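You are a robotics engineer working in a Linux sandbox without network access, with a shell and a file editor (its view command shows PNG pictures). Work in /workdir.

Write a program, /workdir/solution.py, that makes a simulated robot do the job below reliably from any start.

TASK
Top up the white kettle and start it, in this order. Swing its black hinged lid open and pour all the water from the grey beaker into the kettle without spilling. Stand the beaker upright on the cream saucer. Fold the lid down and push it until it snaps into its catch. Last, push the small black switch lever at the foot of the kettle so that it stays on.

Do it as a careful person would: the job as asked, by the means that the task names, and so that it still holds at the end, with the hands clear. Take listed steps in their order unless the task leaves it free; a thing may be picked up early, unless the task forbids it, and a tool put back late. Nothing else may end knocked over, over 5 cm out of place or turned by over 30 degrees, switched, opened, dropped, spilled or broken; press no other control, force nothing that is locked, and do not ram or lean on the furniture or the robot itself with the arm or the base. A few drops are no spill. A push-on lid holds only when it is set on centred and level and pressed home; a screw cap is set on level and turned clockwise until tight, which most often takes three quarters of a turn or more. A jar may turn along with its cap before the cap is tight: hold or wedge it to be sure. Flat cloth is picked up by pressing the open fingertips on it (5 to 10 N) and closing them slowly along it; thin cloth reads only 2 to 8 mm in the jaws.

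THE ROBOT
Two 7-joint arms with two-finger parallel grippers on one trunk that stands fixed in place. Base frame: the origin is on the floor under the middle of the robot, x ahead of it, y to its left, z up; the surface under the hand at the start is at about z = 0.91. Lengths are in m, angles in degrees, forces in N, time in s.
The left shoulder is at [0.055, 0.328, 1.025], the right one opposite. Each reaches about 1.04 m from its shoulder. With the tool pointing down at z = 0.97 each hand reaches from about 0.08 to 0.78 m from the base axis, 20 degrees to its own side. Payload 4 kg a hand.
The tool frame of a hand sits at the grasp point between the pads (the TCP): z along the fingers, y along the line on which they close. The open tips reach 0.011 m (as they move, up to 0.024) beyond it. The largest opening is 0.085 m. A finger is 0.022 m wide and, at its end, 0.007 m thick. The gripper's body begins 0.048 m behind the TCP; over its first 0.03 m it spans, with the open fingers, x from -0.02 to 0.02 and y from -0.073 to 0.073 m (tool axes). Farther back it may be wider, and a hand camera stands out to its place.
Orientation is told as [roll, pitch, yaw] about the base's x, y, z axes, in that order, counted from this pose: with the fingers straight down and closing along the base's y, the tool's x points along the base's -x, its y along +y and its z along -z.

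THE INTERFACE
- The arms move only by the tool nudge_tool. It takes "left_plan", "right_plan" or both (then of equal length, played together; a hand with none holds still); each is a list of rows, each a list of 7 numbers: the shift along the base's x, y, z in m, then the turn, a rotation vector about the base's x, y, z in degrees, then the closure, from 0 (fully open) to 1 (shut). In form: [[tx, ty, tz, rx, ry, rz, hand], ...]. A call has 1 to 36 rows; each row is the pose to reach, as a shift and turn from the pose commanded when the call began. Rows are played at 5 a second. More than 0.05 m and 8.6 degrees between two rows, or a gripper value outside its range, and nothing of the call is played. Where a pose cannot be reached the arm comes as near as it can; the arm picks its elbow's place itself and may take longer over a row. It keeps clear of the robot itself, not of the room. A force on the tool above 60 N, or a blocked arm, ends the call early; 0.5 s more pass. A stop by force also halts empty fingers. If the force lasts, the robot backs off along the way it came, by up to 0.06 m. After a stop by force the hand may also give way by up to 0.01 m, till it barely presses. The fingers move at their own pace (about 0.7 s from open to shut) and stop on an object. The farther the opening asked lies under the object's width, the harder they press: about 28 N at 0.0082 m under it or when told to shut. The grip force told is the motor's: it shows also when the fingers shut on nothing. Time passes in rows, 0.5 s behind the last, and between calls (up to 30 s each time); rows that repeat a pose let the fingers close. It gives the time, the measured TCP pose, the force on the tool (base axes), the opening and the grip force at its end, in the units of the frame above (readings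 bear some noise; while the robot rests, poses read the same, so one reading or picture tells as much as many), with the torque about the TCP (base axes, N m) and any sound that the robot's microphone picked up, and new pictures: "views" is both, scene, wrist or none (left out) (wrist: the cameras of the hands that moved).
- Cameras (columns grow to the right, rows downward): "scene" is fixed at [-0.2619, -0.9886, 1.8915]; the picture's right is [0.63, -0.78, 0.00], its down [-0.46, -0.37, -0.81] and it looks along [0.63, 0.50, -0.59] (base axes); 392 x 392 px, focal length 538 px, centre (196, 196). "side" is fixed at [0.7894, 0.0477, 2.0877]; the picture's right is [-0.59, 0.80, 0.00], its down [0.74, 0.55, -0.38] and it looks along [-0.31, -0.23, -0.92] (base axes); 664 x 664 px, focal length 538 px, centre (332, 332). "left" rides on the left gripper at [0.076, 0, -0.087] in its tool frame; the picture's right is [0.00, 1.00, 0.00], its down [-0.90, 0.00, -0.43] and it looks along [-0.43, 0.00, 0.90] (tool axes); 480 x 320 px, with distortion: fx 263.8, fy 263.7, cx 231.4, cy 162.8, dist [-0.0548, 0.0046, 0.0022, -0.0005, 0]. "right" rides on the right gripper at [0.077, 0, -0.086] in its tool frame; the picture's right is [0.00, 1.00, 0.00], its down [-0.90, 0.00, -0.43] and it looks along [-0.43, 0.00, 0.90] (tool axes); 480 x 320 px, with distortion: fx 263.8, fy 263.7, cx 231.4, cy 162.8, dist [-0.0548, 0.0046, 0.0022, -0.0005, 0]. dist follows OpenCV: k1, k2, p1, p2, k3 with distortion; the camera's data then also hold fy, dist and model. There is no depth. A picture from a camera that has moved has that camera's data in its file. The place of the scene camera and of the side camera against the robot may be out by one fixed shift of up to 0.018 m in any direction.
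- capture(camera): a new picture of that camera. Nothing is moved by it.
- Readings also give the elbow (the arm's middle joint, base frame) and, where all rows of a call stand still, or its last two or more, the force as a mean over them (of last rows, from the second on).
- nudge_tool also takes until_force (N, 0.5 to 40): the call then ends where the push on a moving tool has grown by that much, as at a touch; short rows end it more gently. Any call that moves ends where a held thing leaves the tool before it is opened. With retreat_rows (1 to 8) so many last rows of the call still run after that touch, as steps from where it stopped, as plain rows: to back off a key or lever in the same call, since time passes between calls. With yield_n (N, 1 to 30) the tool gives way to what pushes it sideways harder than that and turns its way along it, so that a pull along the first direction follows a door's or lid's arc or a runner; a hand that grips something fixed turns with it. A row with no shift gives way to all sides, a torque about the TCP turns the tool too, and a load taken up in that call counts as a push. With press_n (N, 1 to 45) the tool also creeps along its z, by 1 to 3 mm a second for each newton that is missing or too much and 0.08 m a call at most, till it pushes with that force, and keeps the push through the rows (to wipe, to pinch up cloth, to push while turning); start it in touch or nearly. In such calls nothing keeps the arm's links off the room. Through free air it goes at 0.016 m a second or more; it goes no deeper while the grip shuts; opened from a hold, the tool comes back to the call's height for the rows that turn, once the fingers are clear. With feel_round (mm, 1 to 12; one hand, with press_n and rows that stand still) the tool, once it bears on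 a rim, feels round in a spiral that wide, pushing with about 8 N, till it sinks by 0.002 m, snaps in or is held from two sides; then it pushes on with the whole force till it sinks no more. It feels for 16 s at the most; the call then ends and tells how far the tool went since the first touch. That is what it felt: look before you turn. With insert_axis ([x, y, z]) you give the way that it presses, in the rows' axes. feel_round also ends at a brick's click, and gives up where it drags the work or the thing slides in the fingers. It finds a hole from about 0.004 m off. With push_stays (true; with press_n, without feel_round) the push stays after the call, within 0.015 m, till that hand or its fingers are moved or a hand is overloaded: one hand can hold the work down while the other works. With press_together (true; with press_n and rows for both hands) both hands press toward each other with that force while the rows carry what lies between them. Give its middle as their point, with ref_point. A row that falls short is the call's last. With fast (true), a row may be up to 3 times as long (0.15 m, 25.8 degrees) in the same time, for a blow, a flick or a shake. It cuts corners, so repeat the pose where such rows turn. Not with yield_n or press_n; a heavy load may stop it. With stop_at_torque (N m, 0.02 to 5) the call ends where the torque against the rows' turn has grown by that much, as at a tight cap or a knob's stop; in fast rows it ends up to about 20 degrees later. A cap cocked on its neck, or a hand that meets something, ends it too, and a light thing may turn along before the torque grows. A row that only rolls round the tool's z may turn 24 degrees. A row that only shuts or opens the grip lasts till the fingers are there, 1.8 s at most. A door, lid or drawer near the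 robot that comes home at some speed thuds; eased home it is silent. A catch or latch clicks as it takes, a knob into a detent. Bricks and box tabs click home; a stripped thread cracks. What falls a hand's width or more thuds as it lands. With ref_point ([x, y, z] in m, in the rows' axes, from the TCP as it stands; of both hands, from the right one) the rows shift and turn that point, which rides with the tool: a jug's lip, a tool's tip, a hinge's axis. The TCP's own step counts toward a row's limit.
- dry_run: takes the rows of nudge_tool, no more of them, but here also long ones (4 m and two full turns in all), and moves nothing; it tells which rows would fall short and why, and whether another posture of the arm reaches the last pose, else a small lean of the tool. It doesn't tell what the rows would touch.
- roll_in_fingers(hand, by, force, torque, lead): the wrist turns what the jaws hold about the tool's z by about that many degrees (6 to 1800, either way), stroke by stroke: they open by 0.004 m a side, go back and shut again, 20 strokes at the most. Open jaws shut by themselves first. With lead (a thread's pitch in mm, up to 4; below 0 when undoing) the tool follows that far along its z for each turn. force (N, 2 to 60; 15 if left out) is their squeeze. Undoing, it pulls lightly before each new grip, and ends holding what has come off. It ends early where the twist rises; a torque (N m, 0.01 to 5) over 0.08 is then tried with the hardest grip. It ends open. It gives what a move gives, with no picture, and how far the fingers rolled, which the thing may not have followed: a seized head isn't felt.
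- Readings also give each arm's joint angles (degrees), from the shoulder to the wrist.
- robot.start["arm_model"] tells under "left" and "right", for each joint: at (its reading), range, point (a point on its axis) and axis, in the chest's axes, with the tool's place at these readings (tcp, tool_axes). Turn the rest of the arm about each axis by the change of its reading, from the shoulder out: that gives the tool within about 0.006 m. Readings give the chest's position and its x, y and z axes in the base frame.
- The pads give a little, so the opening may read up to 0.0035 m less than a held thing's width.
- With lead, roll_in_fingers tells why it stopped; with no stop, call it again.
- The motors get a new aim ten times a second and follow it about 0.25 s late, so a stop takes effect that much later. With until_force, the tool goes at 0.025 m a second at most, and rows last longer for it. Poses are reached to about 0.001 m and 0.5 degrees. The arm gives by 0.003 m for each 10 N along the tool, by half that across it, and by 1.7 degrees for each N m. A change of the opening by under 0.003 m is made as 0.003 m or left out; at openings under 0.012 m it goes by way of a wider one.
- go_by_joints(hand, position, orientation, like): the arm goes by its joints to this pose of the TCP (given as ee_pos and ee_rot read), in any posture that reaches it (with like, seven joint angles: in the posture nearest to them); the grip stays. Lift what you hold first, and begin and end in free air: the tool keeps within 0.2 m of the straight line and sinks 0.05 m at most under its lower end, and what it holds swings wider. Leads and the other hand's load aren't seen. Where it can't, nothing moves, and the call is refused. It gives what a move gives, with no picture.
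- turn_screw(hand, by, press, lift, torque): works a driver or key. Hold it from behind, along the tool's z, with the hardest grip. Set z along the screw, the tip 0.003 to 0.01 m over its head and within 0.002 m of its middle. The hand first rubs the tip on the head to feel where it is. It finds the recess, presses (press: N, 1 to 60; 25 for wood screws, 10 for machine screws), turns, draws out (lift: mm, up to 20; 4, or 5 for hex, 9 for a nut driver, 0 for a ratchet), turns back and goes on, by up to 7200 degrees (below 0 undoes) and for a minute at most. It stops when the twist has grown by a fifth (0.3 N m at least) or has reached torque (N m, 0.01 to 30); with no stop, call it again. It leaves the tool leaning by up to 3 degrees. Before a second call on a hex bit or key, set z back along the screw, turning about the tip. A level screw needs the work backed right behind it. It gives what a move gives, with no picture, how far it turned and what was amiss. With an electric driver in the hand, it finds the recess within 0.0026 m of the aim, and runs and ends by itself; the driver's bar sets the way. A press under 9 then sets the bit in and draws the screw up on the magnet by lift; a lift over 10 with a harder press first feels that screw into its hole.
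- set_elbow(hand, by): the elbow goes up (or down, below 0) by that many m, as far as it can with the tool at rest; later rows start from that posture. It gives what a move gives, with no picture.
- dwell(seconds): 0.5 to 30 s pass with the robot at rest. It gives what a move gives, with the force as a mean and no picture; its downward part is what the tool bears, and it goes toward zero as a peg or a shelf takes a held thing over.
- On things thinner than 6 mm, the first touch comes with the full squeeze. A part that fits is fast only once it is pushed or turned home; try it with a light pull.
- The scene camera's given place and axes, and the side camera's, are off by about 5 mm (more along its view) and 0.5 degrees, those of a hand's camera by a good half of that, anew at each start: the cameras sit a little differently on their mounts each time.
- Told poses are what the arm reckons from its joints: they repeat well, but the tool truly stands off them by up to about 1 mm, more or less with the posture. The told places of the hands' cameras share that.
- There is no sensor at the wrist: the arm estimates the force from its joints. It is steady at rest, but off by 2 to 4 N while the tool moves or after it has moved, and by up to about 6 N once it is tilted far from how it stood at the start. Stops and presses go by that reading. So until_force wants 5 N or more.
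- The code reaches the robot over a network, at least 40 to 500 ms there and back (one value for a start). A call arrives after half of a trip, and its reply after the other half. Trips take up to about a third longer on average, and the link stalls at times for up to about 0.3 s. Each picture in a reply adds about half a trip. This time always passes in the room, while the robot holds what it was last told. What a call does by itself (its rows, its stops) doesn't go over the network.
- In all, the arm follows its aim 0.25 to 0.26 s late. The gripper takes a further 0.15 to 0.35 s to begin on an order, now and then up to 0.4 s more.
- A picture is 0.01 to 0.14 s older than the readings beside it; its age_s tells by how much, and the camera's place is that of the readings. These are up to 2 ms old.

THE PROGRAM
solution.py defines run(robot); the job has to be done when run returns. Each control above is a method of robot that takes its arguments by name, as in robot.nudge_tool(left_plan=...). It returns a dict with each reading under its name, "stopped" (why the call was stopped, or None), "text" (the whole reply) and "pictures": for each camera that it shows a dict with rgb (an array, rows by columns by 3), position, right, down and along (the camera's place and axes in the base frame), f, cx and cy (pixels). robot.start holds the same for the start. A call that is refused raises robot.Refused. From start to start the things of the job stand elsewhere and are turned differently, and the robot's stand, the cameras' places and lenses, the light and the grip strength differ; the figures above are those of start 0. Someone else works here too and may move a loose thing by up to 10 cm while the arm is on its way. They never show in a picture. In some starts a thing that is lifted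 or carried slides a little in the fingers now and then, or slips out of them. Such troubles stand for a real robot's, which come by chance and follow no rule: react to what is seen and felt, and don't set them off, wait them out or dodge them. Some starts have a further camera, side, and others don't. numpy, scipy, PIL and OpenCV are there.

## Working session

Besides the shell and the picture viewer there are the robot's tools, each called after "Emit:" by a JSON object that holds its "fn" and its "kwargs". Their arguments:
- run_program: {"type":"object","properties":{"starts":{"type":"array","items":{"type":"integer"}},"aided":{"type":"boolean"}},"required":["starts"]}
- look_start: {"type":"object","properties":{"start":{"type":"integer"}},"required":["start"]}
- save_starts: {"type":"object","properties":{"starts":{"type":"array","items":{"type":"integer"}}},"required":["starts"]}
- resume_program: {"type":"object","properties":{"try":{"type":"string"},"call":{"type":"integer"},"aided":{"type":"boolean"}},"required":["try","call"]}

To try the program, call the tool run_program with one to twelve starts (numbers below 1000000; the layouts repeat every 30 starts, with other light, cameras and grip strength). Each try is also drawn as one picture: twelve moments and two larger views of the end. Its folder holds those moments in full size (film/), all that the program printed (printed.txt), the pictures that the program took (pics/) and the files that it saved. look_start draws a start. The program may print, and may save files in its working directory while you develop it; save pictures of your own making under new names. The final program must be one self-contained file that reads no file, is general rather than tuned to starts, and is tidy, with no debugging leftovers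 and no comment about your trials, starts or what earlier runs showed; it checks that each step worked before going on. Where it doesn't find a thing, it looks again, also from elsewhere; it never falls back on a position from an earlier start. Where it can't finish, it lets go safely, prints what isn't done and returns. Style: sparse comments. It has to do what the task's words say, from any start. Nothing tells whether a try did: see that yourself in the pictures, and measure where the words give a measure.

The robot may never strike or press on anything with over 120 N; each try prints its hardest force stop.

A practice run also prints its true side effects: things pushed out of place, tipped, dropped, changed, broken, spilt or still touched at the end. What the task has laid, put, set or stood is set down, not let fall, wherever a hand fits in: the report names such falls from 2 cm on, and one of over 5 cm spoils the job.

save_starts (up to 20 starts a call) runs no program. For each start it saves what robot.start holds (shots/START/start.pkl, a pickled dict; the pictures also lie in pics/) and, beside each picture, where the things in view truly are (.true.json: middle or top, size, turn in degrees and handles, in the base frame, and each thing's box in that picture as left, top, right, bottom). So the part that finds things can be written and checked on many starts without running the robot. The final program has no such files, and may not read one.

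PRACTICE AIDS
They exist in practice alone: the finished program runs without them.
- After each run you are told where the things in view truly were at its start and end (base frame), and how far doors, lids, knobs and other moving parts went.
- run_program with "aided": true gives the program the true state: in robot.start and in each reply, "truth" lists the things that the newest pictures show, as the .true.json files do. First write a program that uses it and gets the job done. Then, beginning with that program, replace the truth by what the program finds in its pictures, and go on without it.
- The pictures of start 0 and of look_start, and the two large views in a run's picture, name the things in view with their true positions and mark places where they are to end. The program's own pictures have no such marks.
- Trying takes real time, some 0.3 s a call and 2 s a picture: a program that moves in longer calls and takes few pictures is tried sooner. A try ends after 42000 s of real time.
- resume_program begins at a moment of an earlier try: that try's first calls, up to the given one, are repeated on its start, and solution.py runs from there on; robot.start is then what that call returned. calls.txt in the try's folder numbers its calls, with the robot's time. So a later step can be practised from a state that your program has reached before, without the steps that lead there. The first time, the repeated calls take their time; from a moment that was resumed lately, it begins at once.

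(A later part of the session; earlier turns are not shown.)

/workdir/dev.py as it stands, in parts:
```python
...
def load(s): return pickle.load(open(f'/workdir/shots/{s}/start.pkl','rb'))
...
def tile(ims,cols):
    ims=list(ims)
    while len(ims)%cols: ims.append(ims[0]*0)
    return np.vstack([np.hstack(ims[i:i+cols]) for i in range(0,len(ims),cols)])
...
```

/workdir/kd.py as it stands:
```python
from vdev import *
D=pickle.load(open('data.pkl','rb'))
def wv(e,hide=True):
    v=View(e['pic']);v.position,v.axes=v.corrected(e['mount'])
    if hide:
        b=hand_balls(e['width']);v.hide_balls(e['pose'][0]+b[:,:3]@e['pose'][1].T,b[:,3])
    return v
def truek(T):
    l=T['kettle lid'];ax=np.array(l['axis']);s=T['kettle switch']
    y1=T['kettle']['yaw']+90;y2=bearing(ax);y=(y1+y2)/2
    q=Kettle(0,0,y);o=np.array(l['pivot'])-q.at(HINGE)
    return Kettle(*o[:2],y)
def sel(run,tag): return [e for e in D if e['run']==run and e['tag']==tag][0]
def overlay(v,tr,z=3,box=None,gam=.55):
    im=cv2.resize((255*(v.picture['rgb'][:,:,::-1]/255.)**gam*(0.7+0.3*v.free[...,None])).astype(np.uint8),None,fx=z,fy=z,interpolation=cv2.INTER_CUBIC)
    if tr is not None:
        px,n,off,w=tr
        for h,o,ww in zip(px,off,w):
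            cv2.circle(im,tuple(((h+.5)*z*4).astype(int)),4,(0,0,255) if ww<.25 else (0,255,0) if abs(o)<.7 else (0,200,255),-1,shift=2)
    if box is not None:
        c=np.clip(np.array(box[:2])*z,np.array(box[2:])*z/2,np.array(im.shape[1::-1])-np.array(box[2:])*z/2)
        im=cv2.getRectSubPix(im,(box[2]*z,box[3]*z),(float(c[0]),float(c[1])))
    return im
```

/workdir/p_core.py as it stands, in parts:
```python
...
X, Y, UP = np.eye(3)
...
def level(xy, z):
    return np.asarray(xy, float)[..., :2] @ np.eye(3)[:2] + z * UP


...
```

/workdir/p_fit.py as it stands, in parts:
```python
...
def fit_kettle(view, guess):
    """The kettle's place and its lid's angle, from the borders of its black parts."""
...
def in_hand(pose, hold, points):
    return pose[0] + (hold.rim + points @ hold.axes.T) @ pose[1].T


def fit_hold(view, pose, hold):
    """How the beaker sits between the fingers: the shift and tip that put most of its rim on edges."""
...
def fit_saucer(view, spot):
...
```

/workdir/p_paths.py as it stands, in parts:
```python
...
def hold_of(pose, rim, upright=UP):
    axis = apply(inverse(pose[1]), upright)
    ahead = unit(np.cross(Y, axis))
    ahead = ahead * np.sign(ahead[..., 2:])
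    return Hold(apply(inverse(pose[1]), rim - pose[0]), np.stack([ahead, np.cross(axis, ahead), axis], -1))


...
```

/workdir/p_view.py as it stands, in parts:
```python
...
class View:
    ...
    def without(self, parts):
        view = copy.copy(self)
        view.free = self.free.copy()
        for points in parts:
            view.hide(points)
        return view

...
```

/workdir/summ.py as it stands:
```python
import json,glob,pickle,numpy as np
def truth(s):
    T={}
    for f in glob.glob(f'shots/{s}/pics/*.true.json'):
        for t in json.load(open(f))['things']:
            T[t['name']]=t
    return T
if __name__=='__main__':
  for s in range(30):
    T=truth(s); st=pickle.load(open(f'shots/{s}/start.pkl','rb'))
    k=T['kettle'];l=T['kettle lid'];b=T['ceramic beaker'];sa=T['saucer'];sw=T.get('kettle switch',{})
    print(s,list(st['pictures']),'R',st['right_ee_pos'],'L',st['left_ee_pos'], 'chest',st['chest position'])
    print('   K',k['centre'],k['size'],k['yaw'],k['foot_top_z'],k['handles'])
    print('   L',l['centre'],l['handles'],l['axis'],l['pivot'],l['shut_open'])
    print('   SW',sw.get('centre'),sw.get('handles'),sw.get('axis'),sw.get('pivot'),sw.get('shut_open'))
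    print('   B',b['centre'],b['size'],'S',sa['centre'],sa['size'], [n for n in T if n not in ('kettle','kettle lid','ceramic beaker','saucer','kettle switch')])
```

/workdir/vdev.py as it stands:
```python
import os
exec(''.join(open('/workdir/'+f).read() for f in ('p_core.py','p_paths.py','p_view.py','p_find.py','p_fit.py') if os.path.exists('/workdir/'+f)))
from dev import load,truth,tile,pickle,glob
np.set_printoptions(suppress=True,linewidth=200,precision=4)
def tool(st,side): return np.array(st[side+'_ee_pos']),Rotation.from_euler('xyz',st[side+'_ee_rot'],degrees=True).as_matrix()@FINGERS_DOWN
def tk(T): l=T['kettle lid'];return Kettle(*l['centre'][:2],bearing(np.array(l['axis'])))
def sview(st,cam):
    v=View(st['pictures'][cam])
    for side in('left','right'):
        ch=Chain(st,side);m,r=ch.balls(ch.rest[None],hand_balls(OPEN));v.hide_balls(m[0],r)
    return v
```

View /workdir/start0/pics/000_side.png

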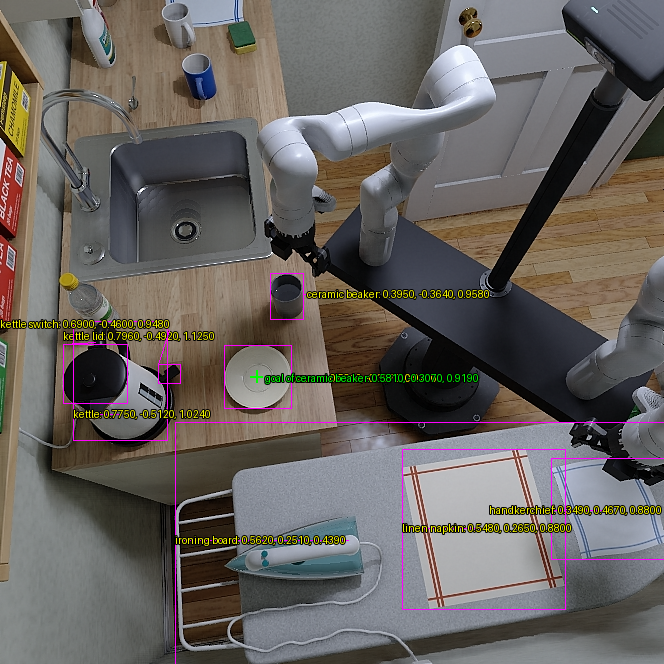

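```bash
cd /workdir && ls *.py && grep -n "pour_pose" e*.py | head -20; cat runs/008_start0/printed.txt | cut -c1-260 | head -60; ls runs/008_start0 runs/013_start3
```

```text
an2.py
cal.py
cal2.py
cal3.py
dbg.py
dev.py
e1.py
e10.py
e2.py
e3.py
e4.py
e5.py
e6.py
e7.py
e8.py
e9.py
kd.py
kin0.py
lib0.py
mk2.py
mk_data.py
mont.py
mont2.py
p_arm.py
p_core.py
p_find.py
p_fit.py
p_paths.py
p_view.py
pv.py
room.py
sheet.py
solution.py
summ.py
t1.py
t10.py
t11.py
t12.py
t2.py
t3.py
t4.py
t5.py
t6.py
t7.py
t8.py
t9.py
t_col.py
t_find.py
t_plan.py
t_shape.py
t_v.py
vdev.py
zoom.py
e4.py:42:        a.move(*[pour_pose(k,v,hold,t) for t in np.linspace(t0,t1,4)[1:]],spin=10);say(a,f'tilt{t1}');look(f'tilt{t1}',(side,'side'))
e4.py:44:    a.move(*[pour_pose(k,v,hold,t) for t in np.linspace(112,0,9)[1:]],legs[-1].pose);say(a,'untilt');look('untilt')
e5.py:10:    a.move(*[pour_pose(k,v,hold,t) for t in np.linspace(0,112,12)[1:]],spin=SPIN);say(a,'poured')
e5.py:12:    ready=pour_pose(k,v,hold,0.)
e5.py:13:    a.move(*[pour_pose(k,v,hold,t) for t in np.linspace(112,0,9)[1:]],(ready[0]-0.14*k.axes[:,0],ready[1]));look('front')
poured t 84.2 p [ 0.827 -0.488  1.229] F [-0.5  2.4 -1.6] w 0.0716 27.5 q [-150  -82  -53   58  -66   49 -151] stop None 
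look t 97.3 p [ 0.817 -0.316  1.02 ] F [-0.7  1.  -1.6] w 0.0716 27.2 q [-145  -70  -82   51  -64   71  -21] stop None 
runs/008_start0:
calls.txt
film
film.png
log.pkl
pics
printed.txt
solution.py

runs/013_start3:
calls.txt
film
film.png
log.pkl
out.txt
pics
printed.txt
solution.py
```

```bash
cd /workdir && cat dev.py; cat t12.py | head -60; cat mk_data.py
```

```text
import pickle,numpy as np,cv2,json,glob
from summ import truth
def load(s): return pickle.load(open(f'/workdir/shots/{s}/start.pkl','rb'))
def kframe(T):
    l=T['kettle lid']; a=np.array(l['axis'],float); a/=np.linalg.norm(a)
    u=np.cross([0,0,1],a)
    o=np.array(l['centre']); o[2]=0
    return o,np.stack([a,u,[0,0,1]],1)   # x: to the wall, y: to the spout
def proj(p,X):
    d=np.asarray(X,float)-p['position']; z=d@p['along']
    x=(d@p['right'])/z;y=(d@p['down'])/z
    if 'dist' in p:
        k1,k2,p1,p2,k3=p['dist'];r=x*x+y*y;g=1+k1*r+k2*r*r+k3*r**3
        x,y=x*g+2*p1*x*y+p2*(r+2*x*x),y*g+p1*(r+2*y*y)+2*p2*x*y
    return np.stack([p['cx']+p['f']*x,p['cy']+p.get('fy',p['f'])*y],-1)
def loadpic(path):
    p=json.load(open(path[:-4]+'.json'))
    p={k:(np.array(v) if isinstance(v,list) else v) for k,v in p.items()}
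    p['rgb']=cv2.imread(path)[:,:,::-1].copy(); return p
def tile(ims,cols):
    ims=list(ims)
    while len(ims)%cols: ims.append(ims[0]*0)
    return np.vstack([np.hstack(ims[i:i+cols]) for i in range(0,len(ims),cols)])
def ray(p,uv):
    uv=np.array(uv,float)
    if 'dist' in p:
        K=np.array([[p['f'],0,p['cx']],[0,p['fy'],p['cy']],[0,0,1]])
        x,y=cv2.undistortPoints(uv.reshape(1,1,2),K,np.array(p['dist']))[0,0]
    else: x,y=(uv[0]-p['cx'])/p['f'],(uv[1]-p['cy'])/p['f']
    d=p['along']+x*p['right']+y*p['down']; return np.array(p['position']),d/np.linalg.norm(d)
def tri(rays):
    A=np.zeros((3,3));b=np.zeros(3)
    for o,d in rays:
        M=np.eye(3)-np.outer(d,d);A+=M;b+=M@o
    X=np.linalg.solve(A,b)
    return X,[float(np.linalg.norm(np.cross(X-o,d)).round(4)) for o,d in rays]
def rect(p,o,ex,ey,xr,yr,sc=4000,step=0.01,gam=0.55):
    xs=np.arange(xr[0],xr[1],1/sc); ys=np.arange(yr[1],yr[0],-1/sc)
    X=np.asarray(o)+xs[None,:,None]*np.asarray(ex)+ys[:,None,None]*np.asarray(ey)
    uv=proj(p,X).astype(np.float32)
    im=cv2.remap(p['rgb'][:,:,::-1],uv[...,0],uv[...,1],cv2.INTER_CUBIC)
    im=(255*(im/255.)**gam).astype(np.uint8); ov=im.copy()
    for k in range(int(np.ceil(xr[0]/step)),int(xr[1]/step)+1):
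        c=int(round((k*step-xr[0])*sc)); cv2.line(ov,(c,0),(c,im.shape[0]),(0,255,255),1)
        if k%2==0: cv2.putText(im,f'{k*step*1000:.0f}',(c-10,12),0,0.4,(0,0,255),1)
    for k in range(int(np.ceil(yr[0]/step)),int(yr[1]/step)+1):
        r=int(round((yr[1]-k*step)*sc)); cv2.line(ov,(0,r),(im.shape[1],r),(0,255,255),1)
        if k%2==0: cv2.putText(im,f'{k*step*1000:.0f}',(2,r+4),0,0.4,(0,0,255),1)
    return cv2.addWeighted(im,0.75,ov,0.25,0)
from kd import *
R={}
for e in D:
    if e['tag'] not in('far','ajar','closed','preknob','rel') or e['T']['kettle']['tilt']>0: continue
    k=truek(e['T']);v=wv(e);lid=e['T']['kettle lid']['now']
    if lid>5: continue
    r=[]
    for g in(0,1.5,3):
        k.lid=g;r.append(fit_kettle(v,k).values[4])
    R.setdefault((e['tag'],round(lid)),[]).append(r)
for t,r in R.items(): print(t,np.array(r).round(1).T)
from vdev import *
import sys
D=[]
for d in sorted(glob.glob('runs/009_*')+glob.glob('runs/013_*')):
    L=pickle.load(open(d+'/log.pkl','rb'));ms=[]
    for e in L:
        if e[1] in('left','right') and e[4]>0.0845:
            f=fit_mount(View(e[2]),e[3]);ms.append((f.share,*f.values))
    ms=np.array(ms);g=ms[ms[:,0]>0.85]
    m=np.median(g[:,1:],0);print(d,len(g),'of',len(ms),(m*([1000]*3+[1]*3)).round(2),(g[:,1:].std(0)*([1000]*3+[1]*3)).round(2),ms[:,0].round(2))
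    for e in L:
        if e[1] in('left','right'): D.append(dict(run=d[5:],tag=e[0].split()[0],side=e[1],pic=e[2],pose=e[3],width=e[4],T=e[5],q=e[6],mount=m))
pickle.dump(D,open('data.pkl','wb'))
```

```bash
cd /workdir && cat e4.py e5.py; cat runs/008_start0/calls.txt | cut -c1-200 | tail -12; for s in 0 5 17 20; do python3 -c "
import pickle
st=pickle.load(open('shots/$s/start.pkl','rb'));print(list(st['pictures']),[k for k in st if not k.startswith(('left','right'))])"; done; python3 -c "
import pickle
st=pickle.load(open('shots/0/start.pkl','rb'));print(st['text'])"
```

```text
def run(robot):
    T=things(robot.start);LOG=[]
    l=T['kettle lid'];k=Kettle(*l['centre'][:2],bearing(np.array(l['axis'])))
    side='left' if k.origin[1]>0 else 'right';o='left' if side=='right' else 'right'
    a=Arm(robot,side);ch=a.chain;oc=Chain(robot.start,o)
    def look(tag,cams=(side,)):
        for c in cams:
            r=robot.capture(camera=c);T.update({n:t for n,t in things(r).items() if n!='ceramic beaker' or t['centre'][2]<1.4})
            LOG.append((tag,c,r['pictures'][c],a.pose,a.width,dict(T)))
        print('   ',tag,'lid',T['kettle lid']['now'],T['kettle lid']['centre'],'sw',T['kettle switch']['now'],'beaker',{x:y for x,y in T['ceramic beaker'].items() if x not in('name','box','size')},T['saucer']['centre'])
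        pickle.dump(LOG,open('log.pkl','wb'))
    b=level(T['ceramic beaker']['centre'],COUNTER+BEAKER_HEIGHT);sa=np.array(T['saucer']['centre'])
    base=robot_obstacles(ch,oc,oc.rest)+[('bottle',post(k.at([0.06,-0.22,0]),BOTTLE_RADIUS,BOTTLE_TOP),0.02),('saucer',post(sa,SAUCER_RADIUS,SAUCER_RIM),0.015)]
    B=[('beaker',post(b,BEAKER_RADIUS,b[2]),0.03)]
    pl=Search(ch,base+B+kettle_obstacles(k,0)).best(lambda v:(lid_legs(k,v,0,82),((v['yaw']-5)/100)**2+((v['pitch']-30)/50)**2),KNOB_RANGES,a.joints,True);show('lid',pl)
    legs=lid_legs(k,pl.values,0,82)
    a.repost(legs[0].pose,pl.joints);say(a,'repost');look('far')
    a.move(legs[1].pose,opening=KNOB_GAP);say(a,'pre');look('preknob')
    a.move(legs[2].pose,speed=0.06);say(a,'at');look('atknob')
    a.grip(0);say(a,'grip');look('gripknob')
    for an in (2,4,7,12,30,60,82):
        a.move(knob_pose(k,pl.values,an),speed=0.04,spin=20);say(a,f'lid{an}');look(f'lid{an}')
    a.grip(KNOB_GAP);say(a,'rel');look('rel')
    a.move(legs[-1].pose,speed=0.08);say(a,'back');look('back')
    def build(v):
        legs,hold=fetch_legs(b,v)
        return legs+pour_legs(k,v,hold,legs[-1].pose)+place_legs(sa,v,hold),3*v['height']
    r=bearing(b-ch.shoulder);r2=bearing(sa-ch.shoulder)
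    p2=Search(ch,base+B+kettle_obstacles(k,82)).best(build,dict(yaw=(r-110,r+110),pitch=(12,35),set_yaw=(r2-90,r2+90),**POUR_RANGES),a.joints,True,rounds=10);show('pour',p2)
    v=p2.values;legs,hold=fetch_legs(b,v)
    a.grip(OPEN)
    a.repost(legs[0].pose,p2.joints);say(a,'repost');look('above')
    a.move(legs[1].pose);say(a,'before');look('before')
    b=level(T['ceramic beaker']['centre'],COUNTER+BEAKER_HEIGHT);legs,hold=fetch_legs(b,v)
    a.move(legs[2].pose,speed=0.05);say(a,'at');look('at')
    a.grip(0);say(a,'grip');look('grip')
    legs=pour_legs(k,v,hold,a.pose)
    a.move(legs[0].pose,speed=0.08);say(a,'lift');look('lift')
    a.move(legs[1].pose,speed=0.1,spin=25);say(a,'front');look('front')
    a.move(legs[2].pose,speed=0.1);say(a,'ready');look('ready')
    for t0,t1 in ((0,30),(30,50),(50,70),(70,90),(90,112)):
        a.move(*[pour_pose(k,v,hold,t) for t in np.linspace(t0,t1,4)[1:]],spin=10);say(a,f'tilt{t1}');look(f'tilt{t1}',(side,'side'))
    robot.dwell(seconds=2)
    a.move(*[pour_pose(k,v,hold,t) for t in np.linspace(112,0,9)[1:]],legs[-1].pose);say(a,'untilt');look('untilt')
    legs=place_legs(np.array(T['saucer']['centre']),v,hold)
    a.move(legs[0].pose);say(a,'over');look('over')
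    a.move(drawn_back(legs[1].pose,0,0.012));say(a,'near')
    a.move(drawn_back(legs[1].pose,0,-0.01),speed=0.01,until_force=6);say(a,'touch');look('touch')
    a.grip(OPEN);say(a,'open');look('open')
    a.move(legs[2].pose,legs[3].pose,speed=0.08);say(a,'away');look('away')
    B=[('beaker',post(sa,BEAKER_RADIUS,1.014),0.03)]
    pl=Search(ch,base+B+kettle_obstacles(k,82)).best(lambda v:(lid_legs(k,v,82,0),((v['yaw']-5)/100)**2+((v['pitch']-30)/50)**2),KNOB_RANGES,a.joints,True);show('lid',pl)
    legs=lid_legs(k,pl.values,82,0)
    a.repost(legs[0].pose,pl.joints);say(a,'repost');look('far2')
    a.move(legs[1].pose,opening=KNOB_GAP);say(a,'pre');look('preknob2')
    a.move(legs[2].pose,speed=0.06);a.grip(0);say(a,'grip')
    for an in (60,40,20,10,6,3):
        a.move(knob_pose(k,pl.values,an),speed=0.04,spin=20);say(a,f'lid{an}')
    look('lid3')
    a.grip(KNOB_GAP);a.move(drawn_back(a.pose,0.04,0.02));look('rel');a.grip(0)
    P=poke_pose(k.at(KNOB+0.004*UP),a.pose[1])
    a.move(drawn_back(P,0,0.015))
    for f in (5,10,15):
        a.move(drawn_back(P,0,-0.015),speed=0.01,until_force=f);say(a,f'press{f} {a.pose[0]-P[0]}');look('press')
    a.move(drawn_back(P,0,0.02),drawn_back(P,0.12,0.04));look('closed')
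    p3=Search(ch,base+B+kettle_obstacles(k,0)).best(lambda v:(lever_legs(k,v),((v['pitch']-55)/50)**2+((v['yaw']-30)/100)**2+(v['roll']/50)**2),LEVER_RANGES,a.joints,True);show('lever',p3)
    legs=lever_legs(k,p3.values)
    a.repost(legs[0].pose,p3.joints);say(a,'repost');look('far3')
    a.move(legs[1].pose);look('prelever');a.move(legs[2].pose);say(a,'over');look('overlever')
    P=drawn_back(legs[2].pose,0,-0.025)
    for dz in (0.002,-0.002,-0.005,-0.008,-0.011,-0.014):
        a.move(drawn_back(P,0,dz),speed=0.01,until_force=15);say(a,f'lever{dz} {a.pose[0]-P[0]}');look('lever')
    a.move(legs[2].pose,legs[1].pose);look('on');a.move(legs[0].pose);look('end',(side,'side','scene'))
def run(robot):
    LOG=[];k=Kettle(0.7957,-0.4917,-45.)
    a=Arm(robot,'right') if 'arm_model' in robot.start else None
    a.opening=0
    p,R=a.pose;f=unit(R[:,2]*[1,1,0])
    hold=hold_of(a.pose,p+GRIP_DEPTH*UP+GRIP_SHORT*f)
    v=dict(way=45.,way_end=-48.,lean=23.,height=0.06)
    def look(tag,c='right'):
        LOG.append((tag,c,robot.capture(camera=c)['pictures'][c],a.pose,a.width,None));pickle.dump(LOG,open('log.pkl','wb'))
    a.move(*[pour_pose(k,v,hold,t) for t in np.linspace(0,112,12)[1:]],spin=SPIN);say(a,'poured')
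    robot.dwell(seconds=2);look('full')
    ready=pour_pose(k,v,hold,0.)
    a.move(*[pour_pose(k,v,hold,t) for t in np.linspace(112,0,9)[1:]],(ready[0]-0.14*k.axes[:,0],ready[1]));look('front')
    a.move((k.at([-0.16,0.13,1.12]),aim(k.yaw+5,60)),(k.at([-0.11,0.14,1.02]),aim(k.yaw+5,50)));say(a,'look');look('counter')
37 65.1 s capture
38 70.1 s nudge_tool
39 70.3 s capture
40 73.2 s nudge_tool
41 78.7 s nudge_tool
42 84.2 s nudge_tool
43 86.8 s dwell
44 87.0 s capture
45 94.0 s nudge_tool
46 94.1 s capture
47 97.3 s nudge_tool
48 97.5 s capture
['scene', 'right', 'left', 'side'] ['stopped', 'text', 'clock', 'chest position', 'chest axes', 'pictures', 'arm_model']
['scene', 'right', 'left', 'side'] ['stopped', 'text', 'clock', 'chest position', 'chest axes', 'pictures', 'arm_model']
['scene', 'right', 'left', 'side'] ['stopped', 'text', 'clock', 'chest position', 'chest axes', 'pictures', 'arm_model']
['scene', 'right', 'left', 'side'] ['stopped', 'text', 'clock', 'chest position', 'chest axes', 'pictures', 'arm_model']
clock: 0.0
left_ee_pos: [0.3736, 0.3352, 1.129]
left_ee_rot: [0.0, 0.0, 0.0]
left_contact_force: [0.0, 0.0, 0.0]
left_ft_torque: [0.0, 0.0, 0.0]
left_grip_width: 0.0853
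left_finger_force: 0.0
left_joint angles: [-106.4, -14.3, -83.7, 89.9, -14.3, 91.7, -157.5]
left_elbow: [0.0801, 0.2211, 1.4309]
right_ee_pos: [0.3735, -0.3352, 1.129]
right_ee_rot: [0.1, 0.0, 0.0]
right_contact_force: [0.0, 0.0, 0.0]
right_ft_torque: [0.0, 0.0, 0.0]
right_grip_width: 0.0853
right_finger_force: 0.0
right_joint angles: [-107.7, -17.3, -80.8, 89.8, -17.2, 93.0, -153.5]
right_elbow: [0.09, -0.2019, 1.4251]
chest position: [0.0002, -0.0002, 1.0247]
chest axes: [[1.0, 0.0, 0.0], [0.0, 1.0, 0.0], [0.0, 0.0, 1.0]]
```

```bash
cd /workdir && cat t9.py t10.py t11.py | head -120; cat runs/009_start9/printed.txt | cut -c1-250
```

```text
from kd import *
ims=[]
for tag in('grip','raise','lift'):
    e=sel('009_start9',tag);B=e['T']['ceramic beaker'];print(tag,e['pose'][0],e['width'],B['centre'],B['tilt'],(np.array(B['centre'])+[0,0,.0475]-e['pose'][0])@turn(UP,bearing(e['pose'][1][:,2])))
    ims.append(overlay(wv(e,0),None,1))
cv2.imwrite('v/a.png',tile(ims,3))
for e in D:
    if e['tag'] in('far3','prelever','on','end'):
        v=wv(e,0);k=truek(e['T']);P=k.at(0.108*LEVER_OUT+.948*UP)+grid([0,0],.01,.001);px=v.project(P)
        print(e['run'][4:],e['tag'],e['T']['kettle switch']['now'],'%.2f %.2f'%(v.sample(v.light,px).max(),np.percentile(-v.sample(v.yellowness,px),90)),end=' | ' if e['tag']!='end' else '\n')
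from kd import *
import time
S=[]
for s in range(30):
    st=load(s);T=truth(s)
    for side in('left','right'):
        pose=tool(st,side);m=fit_mount(View(st['pictures'][side]),pose).values
        S.append(dict(run=f'shot{s}',tag=side,pic=st['pictures'][side],pose=pose,width=OPEN,T=T,mount=m))
t0=time.time();n=0;eb=[];es=[]
for e in S+[e for e in D if e['tag'] in('far','open','above','before','far3','closed','back','end')]:
    T=e['T']
    if 'ceramic beaker' not in T or 'saucer' not in T: continue
    k=truek(T) if 'kettle' in T else tk(T);k.lid=T['kettle lid']['now'];v=wv(e);n+=1
    B=np.array(T['ceramic beaker']['centre']);Sa=level(T['saucer']['centre'],0)
    if B[2]>1.4 or T['ceramic beaker']['tilt']>5: continue
    others=kettle_parts(k)+[k.at([.06,-.217,0])+lathe((BOTTLE_RADIUS,COUNTER),(BOTTLE_RADIUS,1.06),(.016,BOTTLE_TOP))]
    b=find_beaker(v,k,others)
    vis=lambda P:v.sample(v.free,v.project(P)).mean()*(((P-v.position)@v.axes[:,2]).min()>0)
    vb=vis(B+BEAKER_SHAPE+.0475*UP);vs=vis(Sa+SAUCER_SHAPE)
    sa=find_saucer(v,k,others+([b+BEAKER_SHAPE*1.05] if b is not None else []))
    db=None if b is None else length(level(b-B,0))*1000;ds=None if sa is None else length(sa-Sa)*1000
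    if db is not None: eb.append(db)
    if ds is not None: es.append(ds)
    if (db is None and vb>.8) or (db or 0)>5: print('B',e['run'],e['tag'],db,round(vb,2))
    if (ds is None and vs>.6) or (ds or 0)>5: print('S',e['run'],e['tag'],ds,round(vs,2))
print(n,(time.time()-t0)/n,len(eb),np.percentile(eb,[50,90]),len(es),np.percentile(es,[50,90]))
from kd import *
import time
def view_b(view,kettle): return np.ravel(view.mean(ramp(view.light, 0.5, 0.35), kettle.on_lid(arc(0.035, 1.126, 0, 180, 12)[None], LID_OPEN)))
rng=np.random.default_rng(0);t0=time.time();n=0;R=[];B=[]
for e in D:
    if e['tag'] not in('far','ajar','open','closed','far3') or e['T']['kettle']['tilt']>0: continue
    k=truek(e['T']);v=wv(e);lid=e['T']['kettle lid']['now'];k.lid=lid
    g=Kettle(*(np.r_[k.origin[:2],k.yaw]+rng.uniform(-1,1,3)*[.04,.04,10]),lid=82*rng.integers(2))
    print(e['tag'],lid,np.round(view_b(v,k),2),end=' | ')
    f=find_kettle(v,g);n+=1
    if f is None: print(e['run'],e['tag'],'none');continue
    d=np.r_[(f.origin-k.origin)*1000,f.yaw-k.yaw,f.lid-lid];R.append(d)
    if np.abs(d).max()>3.5: print(e['run'],e['tag'],d)
    sp=list(likely_spots(bottle_score,v,k,0.3,1))
    B.append(np.nan if not sp else length(sp[0]-k.at([.06,-.217,0]))*1000)
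print(n,(time.time()-t0)/n,np.std(R,0));print(np.round(B))
   lid cost 0.01 worst 1.00 joint range {'yaw': -1.0, 'pitch': 30.0} [-131  -59  -63   65  -53   67  -14]
REPOST True 21.742012772642905 [  3.   9. -17.  -1.  22.  -8. -11.]
far t 8.8 lid -0.0 kyaw -135.0 sw 0.0 w 0.0853 inhand  tilt 0   
preknob t 12.0 lid -0.0 kyaw -135.0 sw 0.0 w 0.0505 inhand  tilt 0   
gripknob t 17.6 lid 0.0 kyaw -135.0 sw 0.0 w 0.0235 inhand  tilt 0   
lid8 t 21.1 lid 7.5 kyaw -134.0 sw 0.0 w 0.0235 inhand  tilt 0   
lid82 t 26.5 lid 79.4 kyaw -135.0 sw 0.0 w 0.0235 inhand  tilt 0   
back t 33.0 lid 82.0 kyaw -135.0 sw 0.0 w 0.0505 inhand  tilt 0   
   pour cost 0.26 worst 0.70 lid {'yaw': -48.0, 'pitch': 30.0, 'set_yaw': -68.0, 'way': 13.0, 'way_end': -48.0, 'lean': 12.0, 'height': 0.044} [-128  -56  -62  113  -78   44   35]
above t 49.6 lid 82.0 kyaw -135.0 sw 0.0 w 0.0853 inhand  tilt 0   
before t 52.6 lid 82.0 kyaw -135.0 sw 0.0 w 0.0853 inhand  tilt 0   
at t 56.3 lid 82.0 kyaw -135.0 sw 0.0 w 0.0853 inhand  tilt 0   
grip t 58.9 lid 82.0 kyaw -135.0 sw 0.0 w 0.0716 inhand [-12.782   0.207  10.452] tilt 0   
raise t 61.2 lid 82.0 kyaw -135.0 sw 0.0 w 0.0716 inhand [-13.01    0.472  11.255] tilt 0  ceramic beaker moved [ 0.  0. 14.]  
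lift t 64.2 lid 82.0 kyaw -135.0 sw 0.0 w 0.0304 inhand  tilt 0  ceramic beaker moved [ 13.   8. -14.] stopped in row 8 (right hand): the held thing left the tool; the commanded pose is now the measured one stopped in row 8 (right hand): the held thi
front t 69.5 lid 82.0 kyaw -135.0 sw 0.0 w 0.0 inhand  tilt 0   
ready t 73.1 lid 82.0 kyaw -135.0 sw 0.0 w 0.0 inhand  tilt 0   
untilt t 76.6 lid 82.0 kyaw -135.0 sw 0.0 w 0.0 inhand  tilt 0   
over t 80.3 lid 82.0 kyaw -135.0 sw 0.0 w 0.0 inhand  tilt 0   right hand out of reach, approached as far as the arm can: row 8 (row 8: joint 4 at its end (1 is at the shoulder); short by 0.021 m and 3.0 degrees)
touch t 84.9 lid 82.0 kyaw -135.0 sw 0.0 w 0.0 inhand  tilt 0   right hand out of reach, approached as far as the arm can: row 8 (row 8: joint 4 at its end (1 is at the shoulder); short by 0.003 m and 1.0 degrees)
away t 89.3 lid 82.0 kyaw -135.0 sw 0.0 w 0.0853 inhand  tilt 0   right hand out of reach, approached as far as the arm can: row 2 (row 2: joint 4 at its end (1 is at the shoulder); short by 0.007 m and 1.0 degrees)
   lid cost 0.02 worst 0.98 joint range {'yaw': -2.0, 'pitch': 30.0} [-135  -47  -60  125 -125   74   10]
far2 t 97.5 lid 82.0 kyaw -135.0 sw 0.0 w 0.0853 inhand  tilt 0   
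preknob2 t 100.3 lid 82.0 kyaw -135.0 sw 0.0 w 0.0505 inhand  tilt 0   
lid3 t 110.8 lid 6.0 kyaw -134.0 sw 0.0 w 0.0232 inhand  tilt 0  kettle moved [-1. -2.  2.]  
rel t 116.8 lid 2.9 kyaw -134.0 sw 0.0 w 0.0499 inhand  tilt 0   
press t 124.6 lid 2.6 kyaw -134.0 sw 0.0 w 0.0 inhand  tilt 0  stopped in row 12 (right hand): the force on the tool changed by as much as was asked; the commanded pose now lies on the row's line, as far along as the tool got stopped in row 12 (right
press t 128.5 lid -0.0 kyaw -134.0 sw 0.0 w 0.0 inhand  tilt 0   heard: click
closed t 134.3 lid -0.0 kyaw -134.0 sw 0.0 w 0.0853 inhand  tilt 0   
   lever cost 0.21 worst 0.57 lever {'yaw': 27.0, 'pitch': 48.0, 'roll': -0.035} [-128  -39  -62   91  -64   75   44]
far3 t 139.4 lid -0.0 kyaw -134.0 sw 0.0 w 0.0853 inhand  tilt 0   
prelever t 142.5 lid -0.0 kyaw -134.0 sw 0.0 w 0.0 inhand  tilt 0   
lever t 149.9 lid -0.0 kyaw -134.0 sw 14.0 w 0.0 inhand  tilt 0   heard: click
on t 152.4 lid -0.0 kyaw -134.0 sw 14.0 w 0.0 inhand  tilt 0   
end t 155.6 lid -0.0 kyaw -134.0 sw 14.0 w 0.0 inhand  tilt 0   
```

```bash
cd /workdir && export OMP_NUM_THREADS=1 OPENBLAS_NUM_THREADS=1 && cat > t13.py <<'E'
from kd import *
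ims=[]
for run in ('009_start1','009_start14','009_start17','009_start29'):
    for tag in ('lift','front','ready','over'):
        e=sel(run,tag);v=wv(e,0);T=e['T'];B=T['ceramic beaker']
        g=sel(run,'grip');h=hold_of(g['pose'],np.array(g['T']['ceramic beaker']['centre'])+.0475*UP)
        f=fit_hold(v,e['pose'],h);h=f.values
        v=wv(e).without([in_hand(e['pose'],h,1.06*BEAKER_SHAPE)])
        k=truek(T);k.lid=82
        fk=fit_kettle(v,k);fs=fit_saucer(v,level(T['saucer']['centre'],0))
        print(run,tag,'hold %.2f'%f.share,'kettle %.2f %d'%fk[1:],((fk.values-[*k.origin[:2],k.yaw,0,82])*[1000,1000,1,1000,1]).round(1),'saucer %.2f %d'%fs[1:],((fs.values-level(T['saucer']['centre'],0))*1000).round(1))
        ims.append(overlay(v,None,1))
cv2.imwrite('v/a.png',tile(ims,4))
E
python3 t13.py
```

```text
009_start1 lift hold 0.41 kettle 0.90 153 [-1.2  4.6  1.2 -0.6  0. ] saucer 0.00 0 [0. 0. 0.]
009_start1 front hold 0.38 kettle 0.45 210 [-1.1  2.8  0.5  0.   0.1] saucer 0.00 0 [0. 0. 0.]
009_start1 ready hold 0.38 kettle 0.03 70 [-2.   0.3 -0.3 -0.  -0.1] saucer 0.00 0 [0. 0. 0.]
009_start1 over hold 0.37 kettle 0.00 0 [0. 0. 0. 0. 0.] saucer 0.00 0 [0. 0. 0.]
009_start14 lift hold 0.36 kettle 0.00 0 [0. 0. 0. 0. 0.] saucer 0.00 14 [0. 0. 0.]
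009_start14 front hold 0.36 kettle 0.87 219 [-0.1  1.2  0.3 -0.1  0.4] saucer 0.00 0 [0. 0. 0.]
009_start14 ready hold 0.36 kettle 0.86 72 [ 4.1 -0.5 -2.5  0.   0.4] saucer 0.00 0 [0. 0. 0.]
009_start14 over hold 0.40 kettle 0.92 237 [ 0.6 -0.4 -0.4 -0.5  0. ] saucer 0.82 22 [ 0.5 -0.8  0. ]
009_start17 lift hold 0.39 kettle 0.93 205 [ 0.6  0.6 -0.7 -0.2  0. ] saucer 0.00 0 [0. 0. 0.]
009_start17 front hold 0.37 kettle 0.45 196 [-0.5  1.3  0.2 -0.4  0. ] saucer 0.00 0 [0. 0. 0.]
009_start17 ready hold 0.34 kettle 0.09 85 [-13.2  17.7  -0.4  -0.3  -1.2] saucer 0.00 0 [0. 0. 0.]
009_start17 over hold 0.37 kettle 0.97 191 [ 0.3  1.  -0.7 -1.2  0. ] saucer 0.00 11 [0. 0. 0.]
009_start29 lift hold 0.41 kettle 0.00 0 [0. 0. 0. 0. 0.] saucer 0.87 76 [ 1.  -2.1  0. ]
009_start29 front hold 0.41 kettle 0.88 194 [-1.3 -0.7  1.   0.7 -0.6] saucer 0.00 7 [0. 0. 0.]
009_start29 ready hold 0.40 kettle 0.71 121 [-1.   0.   0.8 -0.3  0.2] saucer 0.00 0 [0. 0. 0.]
009_start29 over hold 0.39 kettle 0.76 76 [ 7.4  2.  -3.2  0.9  5.7] saucer 0.00 0 [0. 0. 0.]
```

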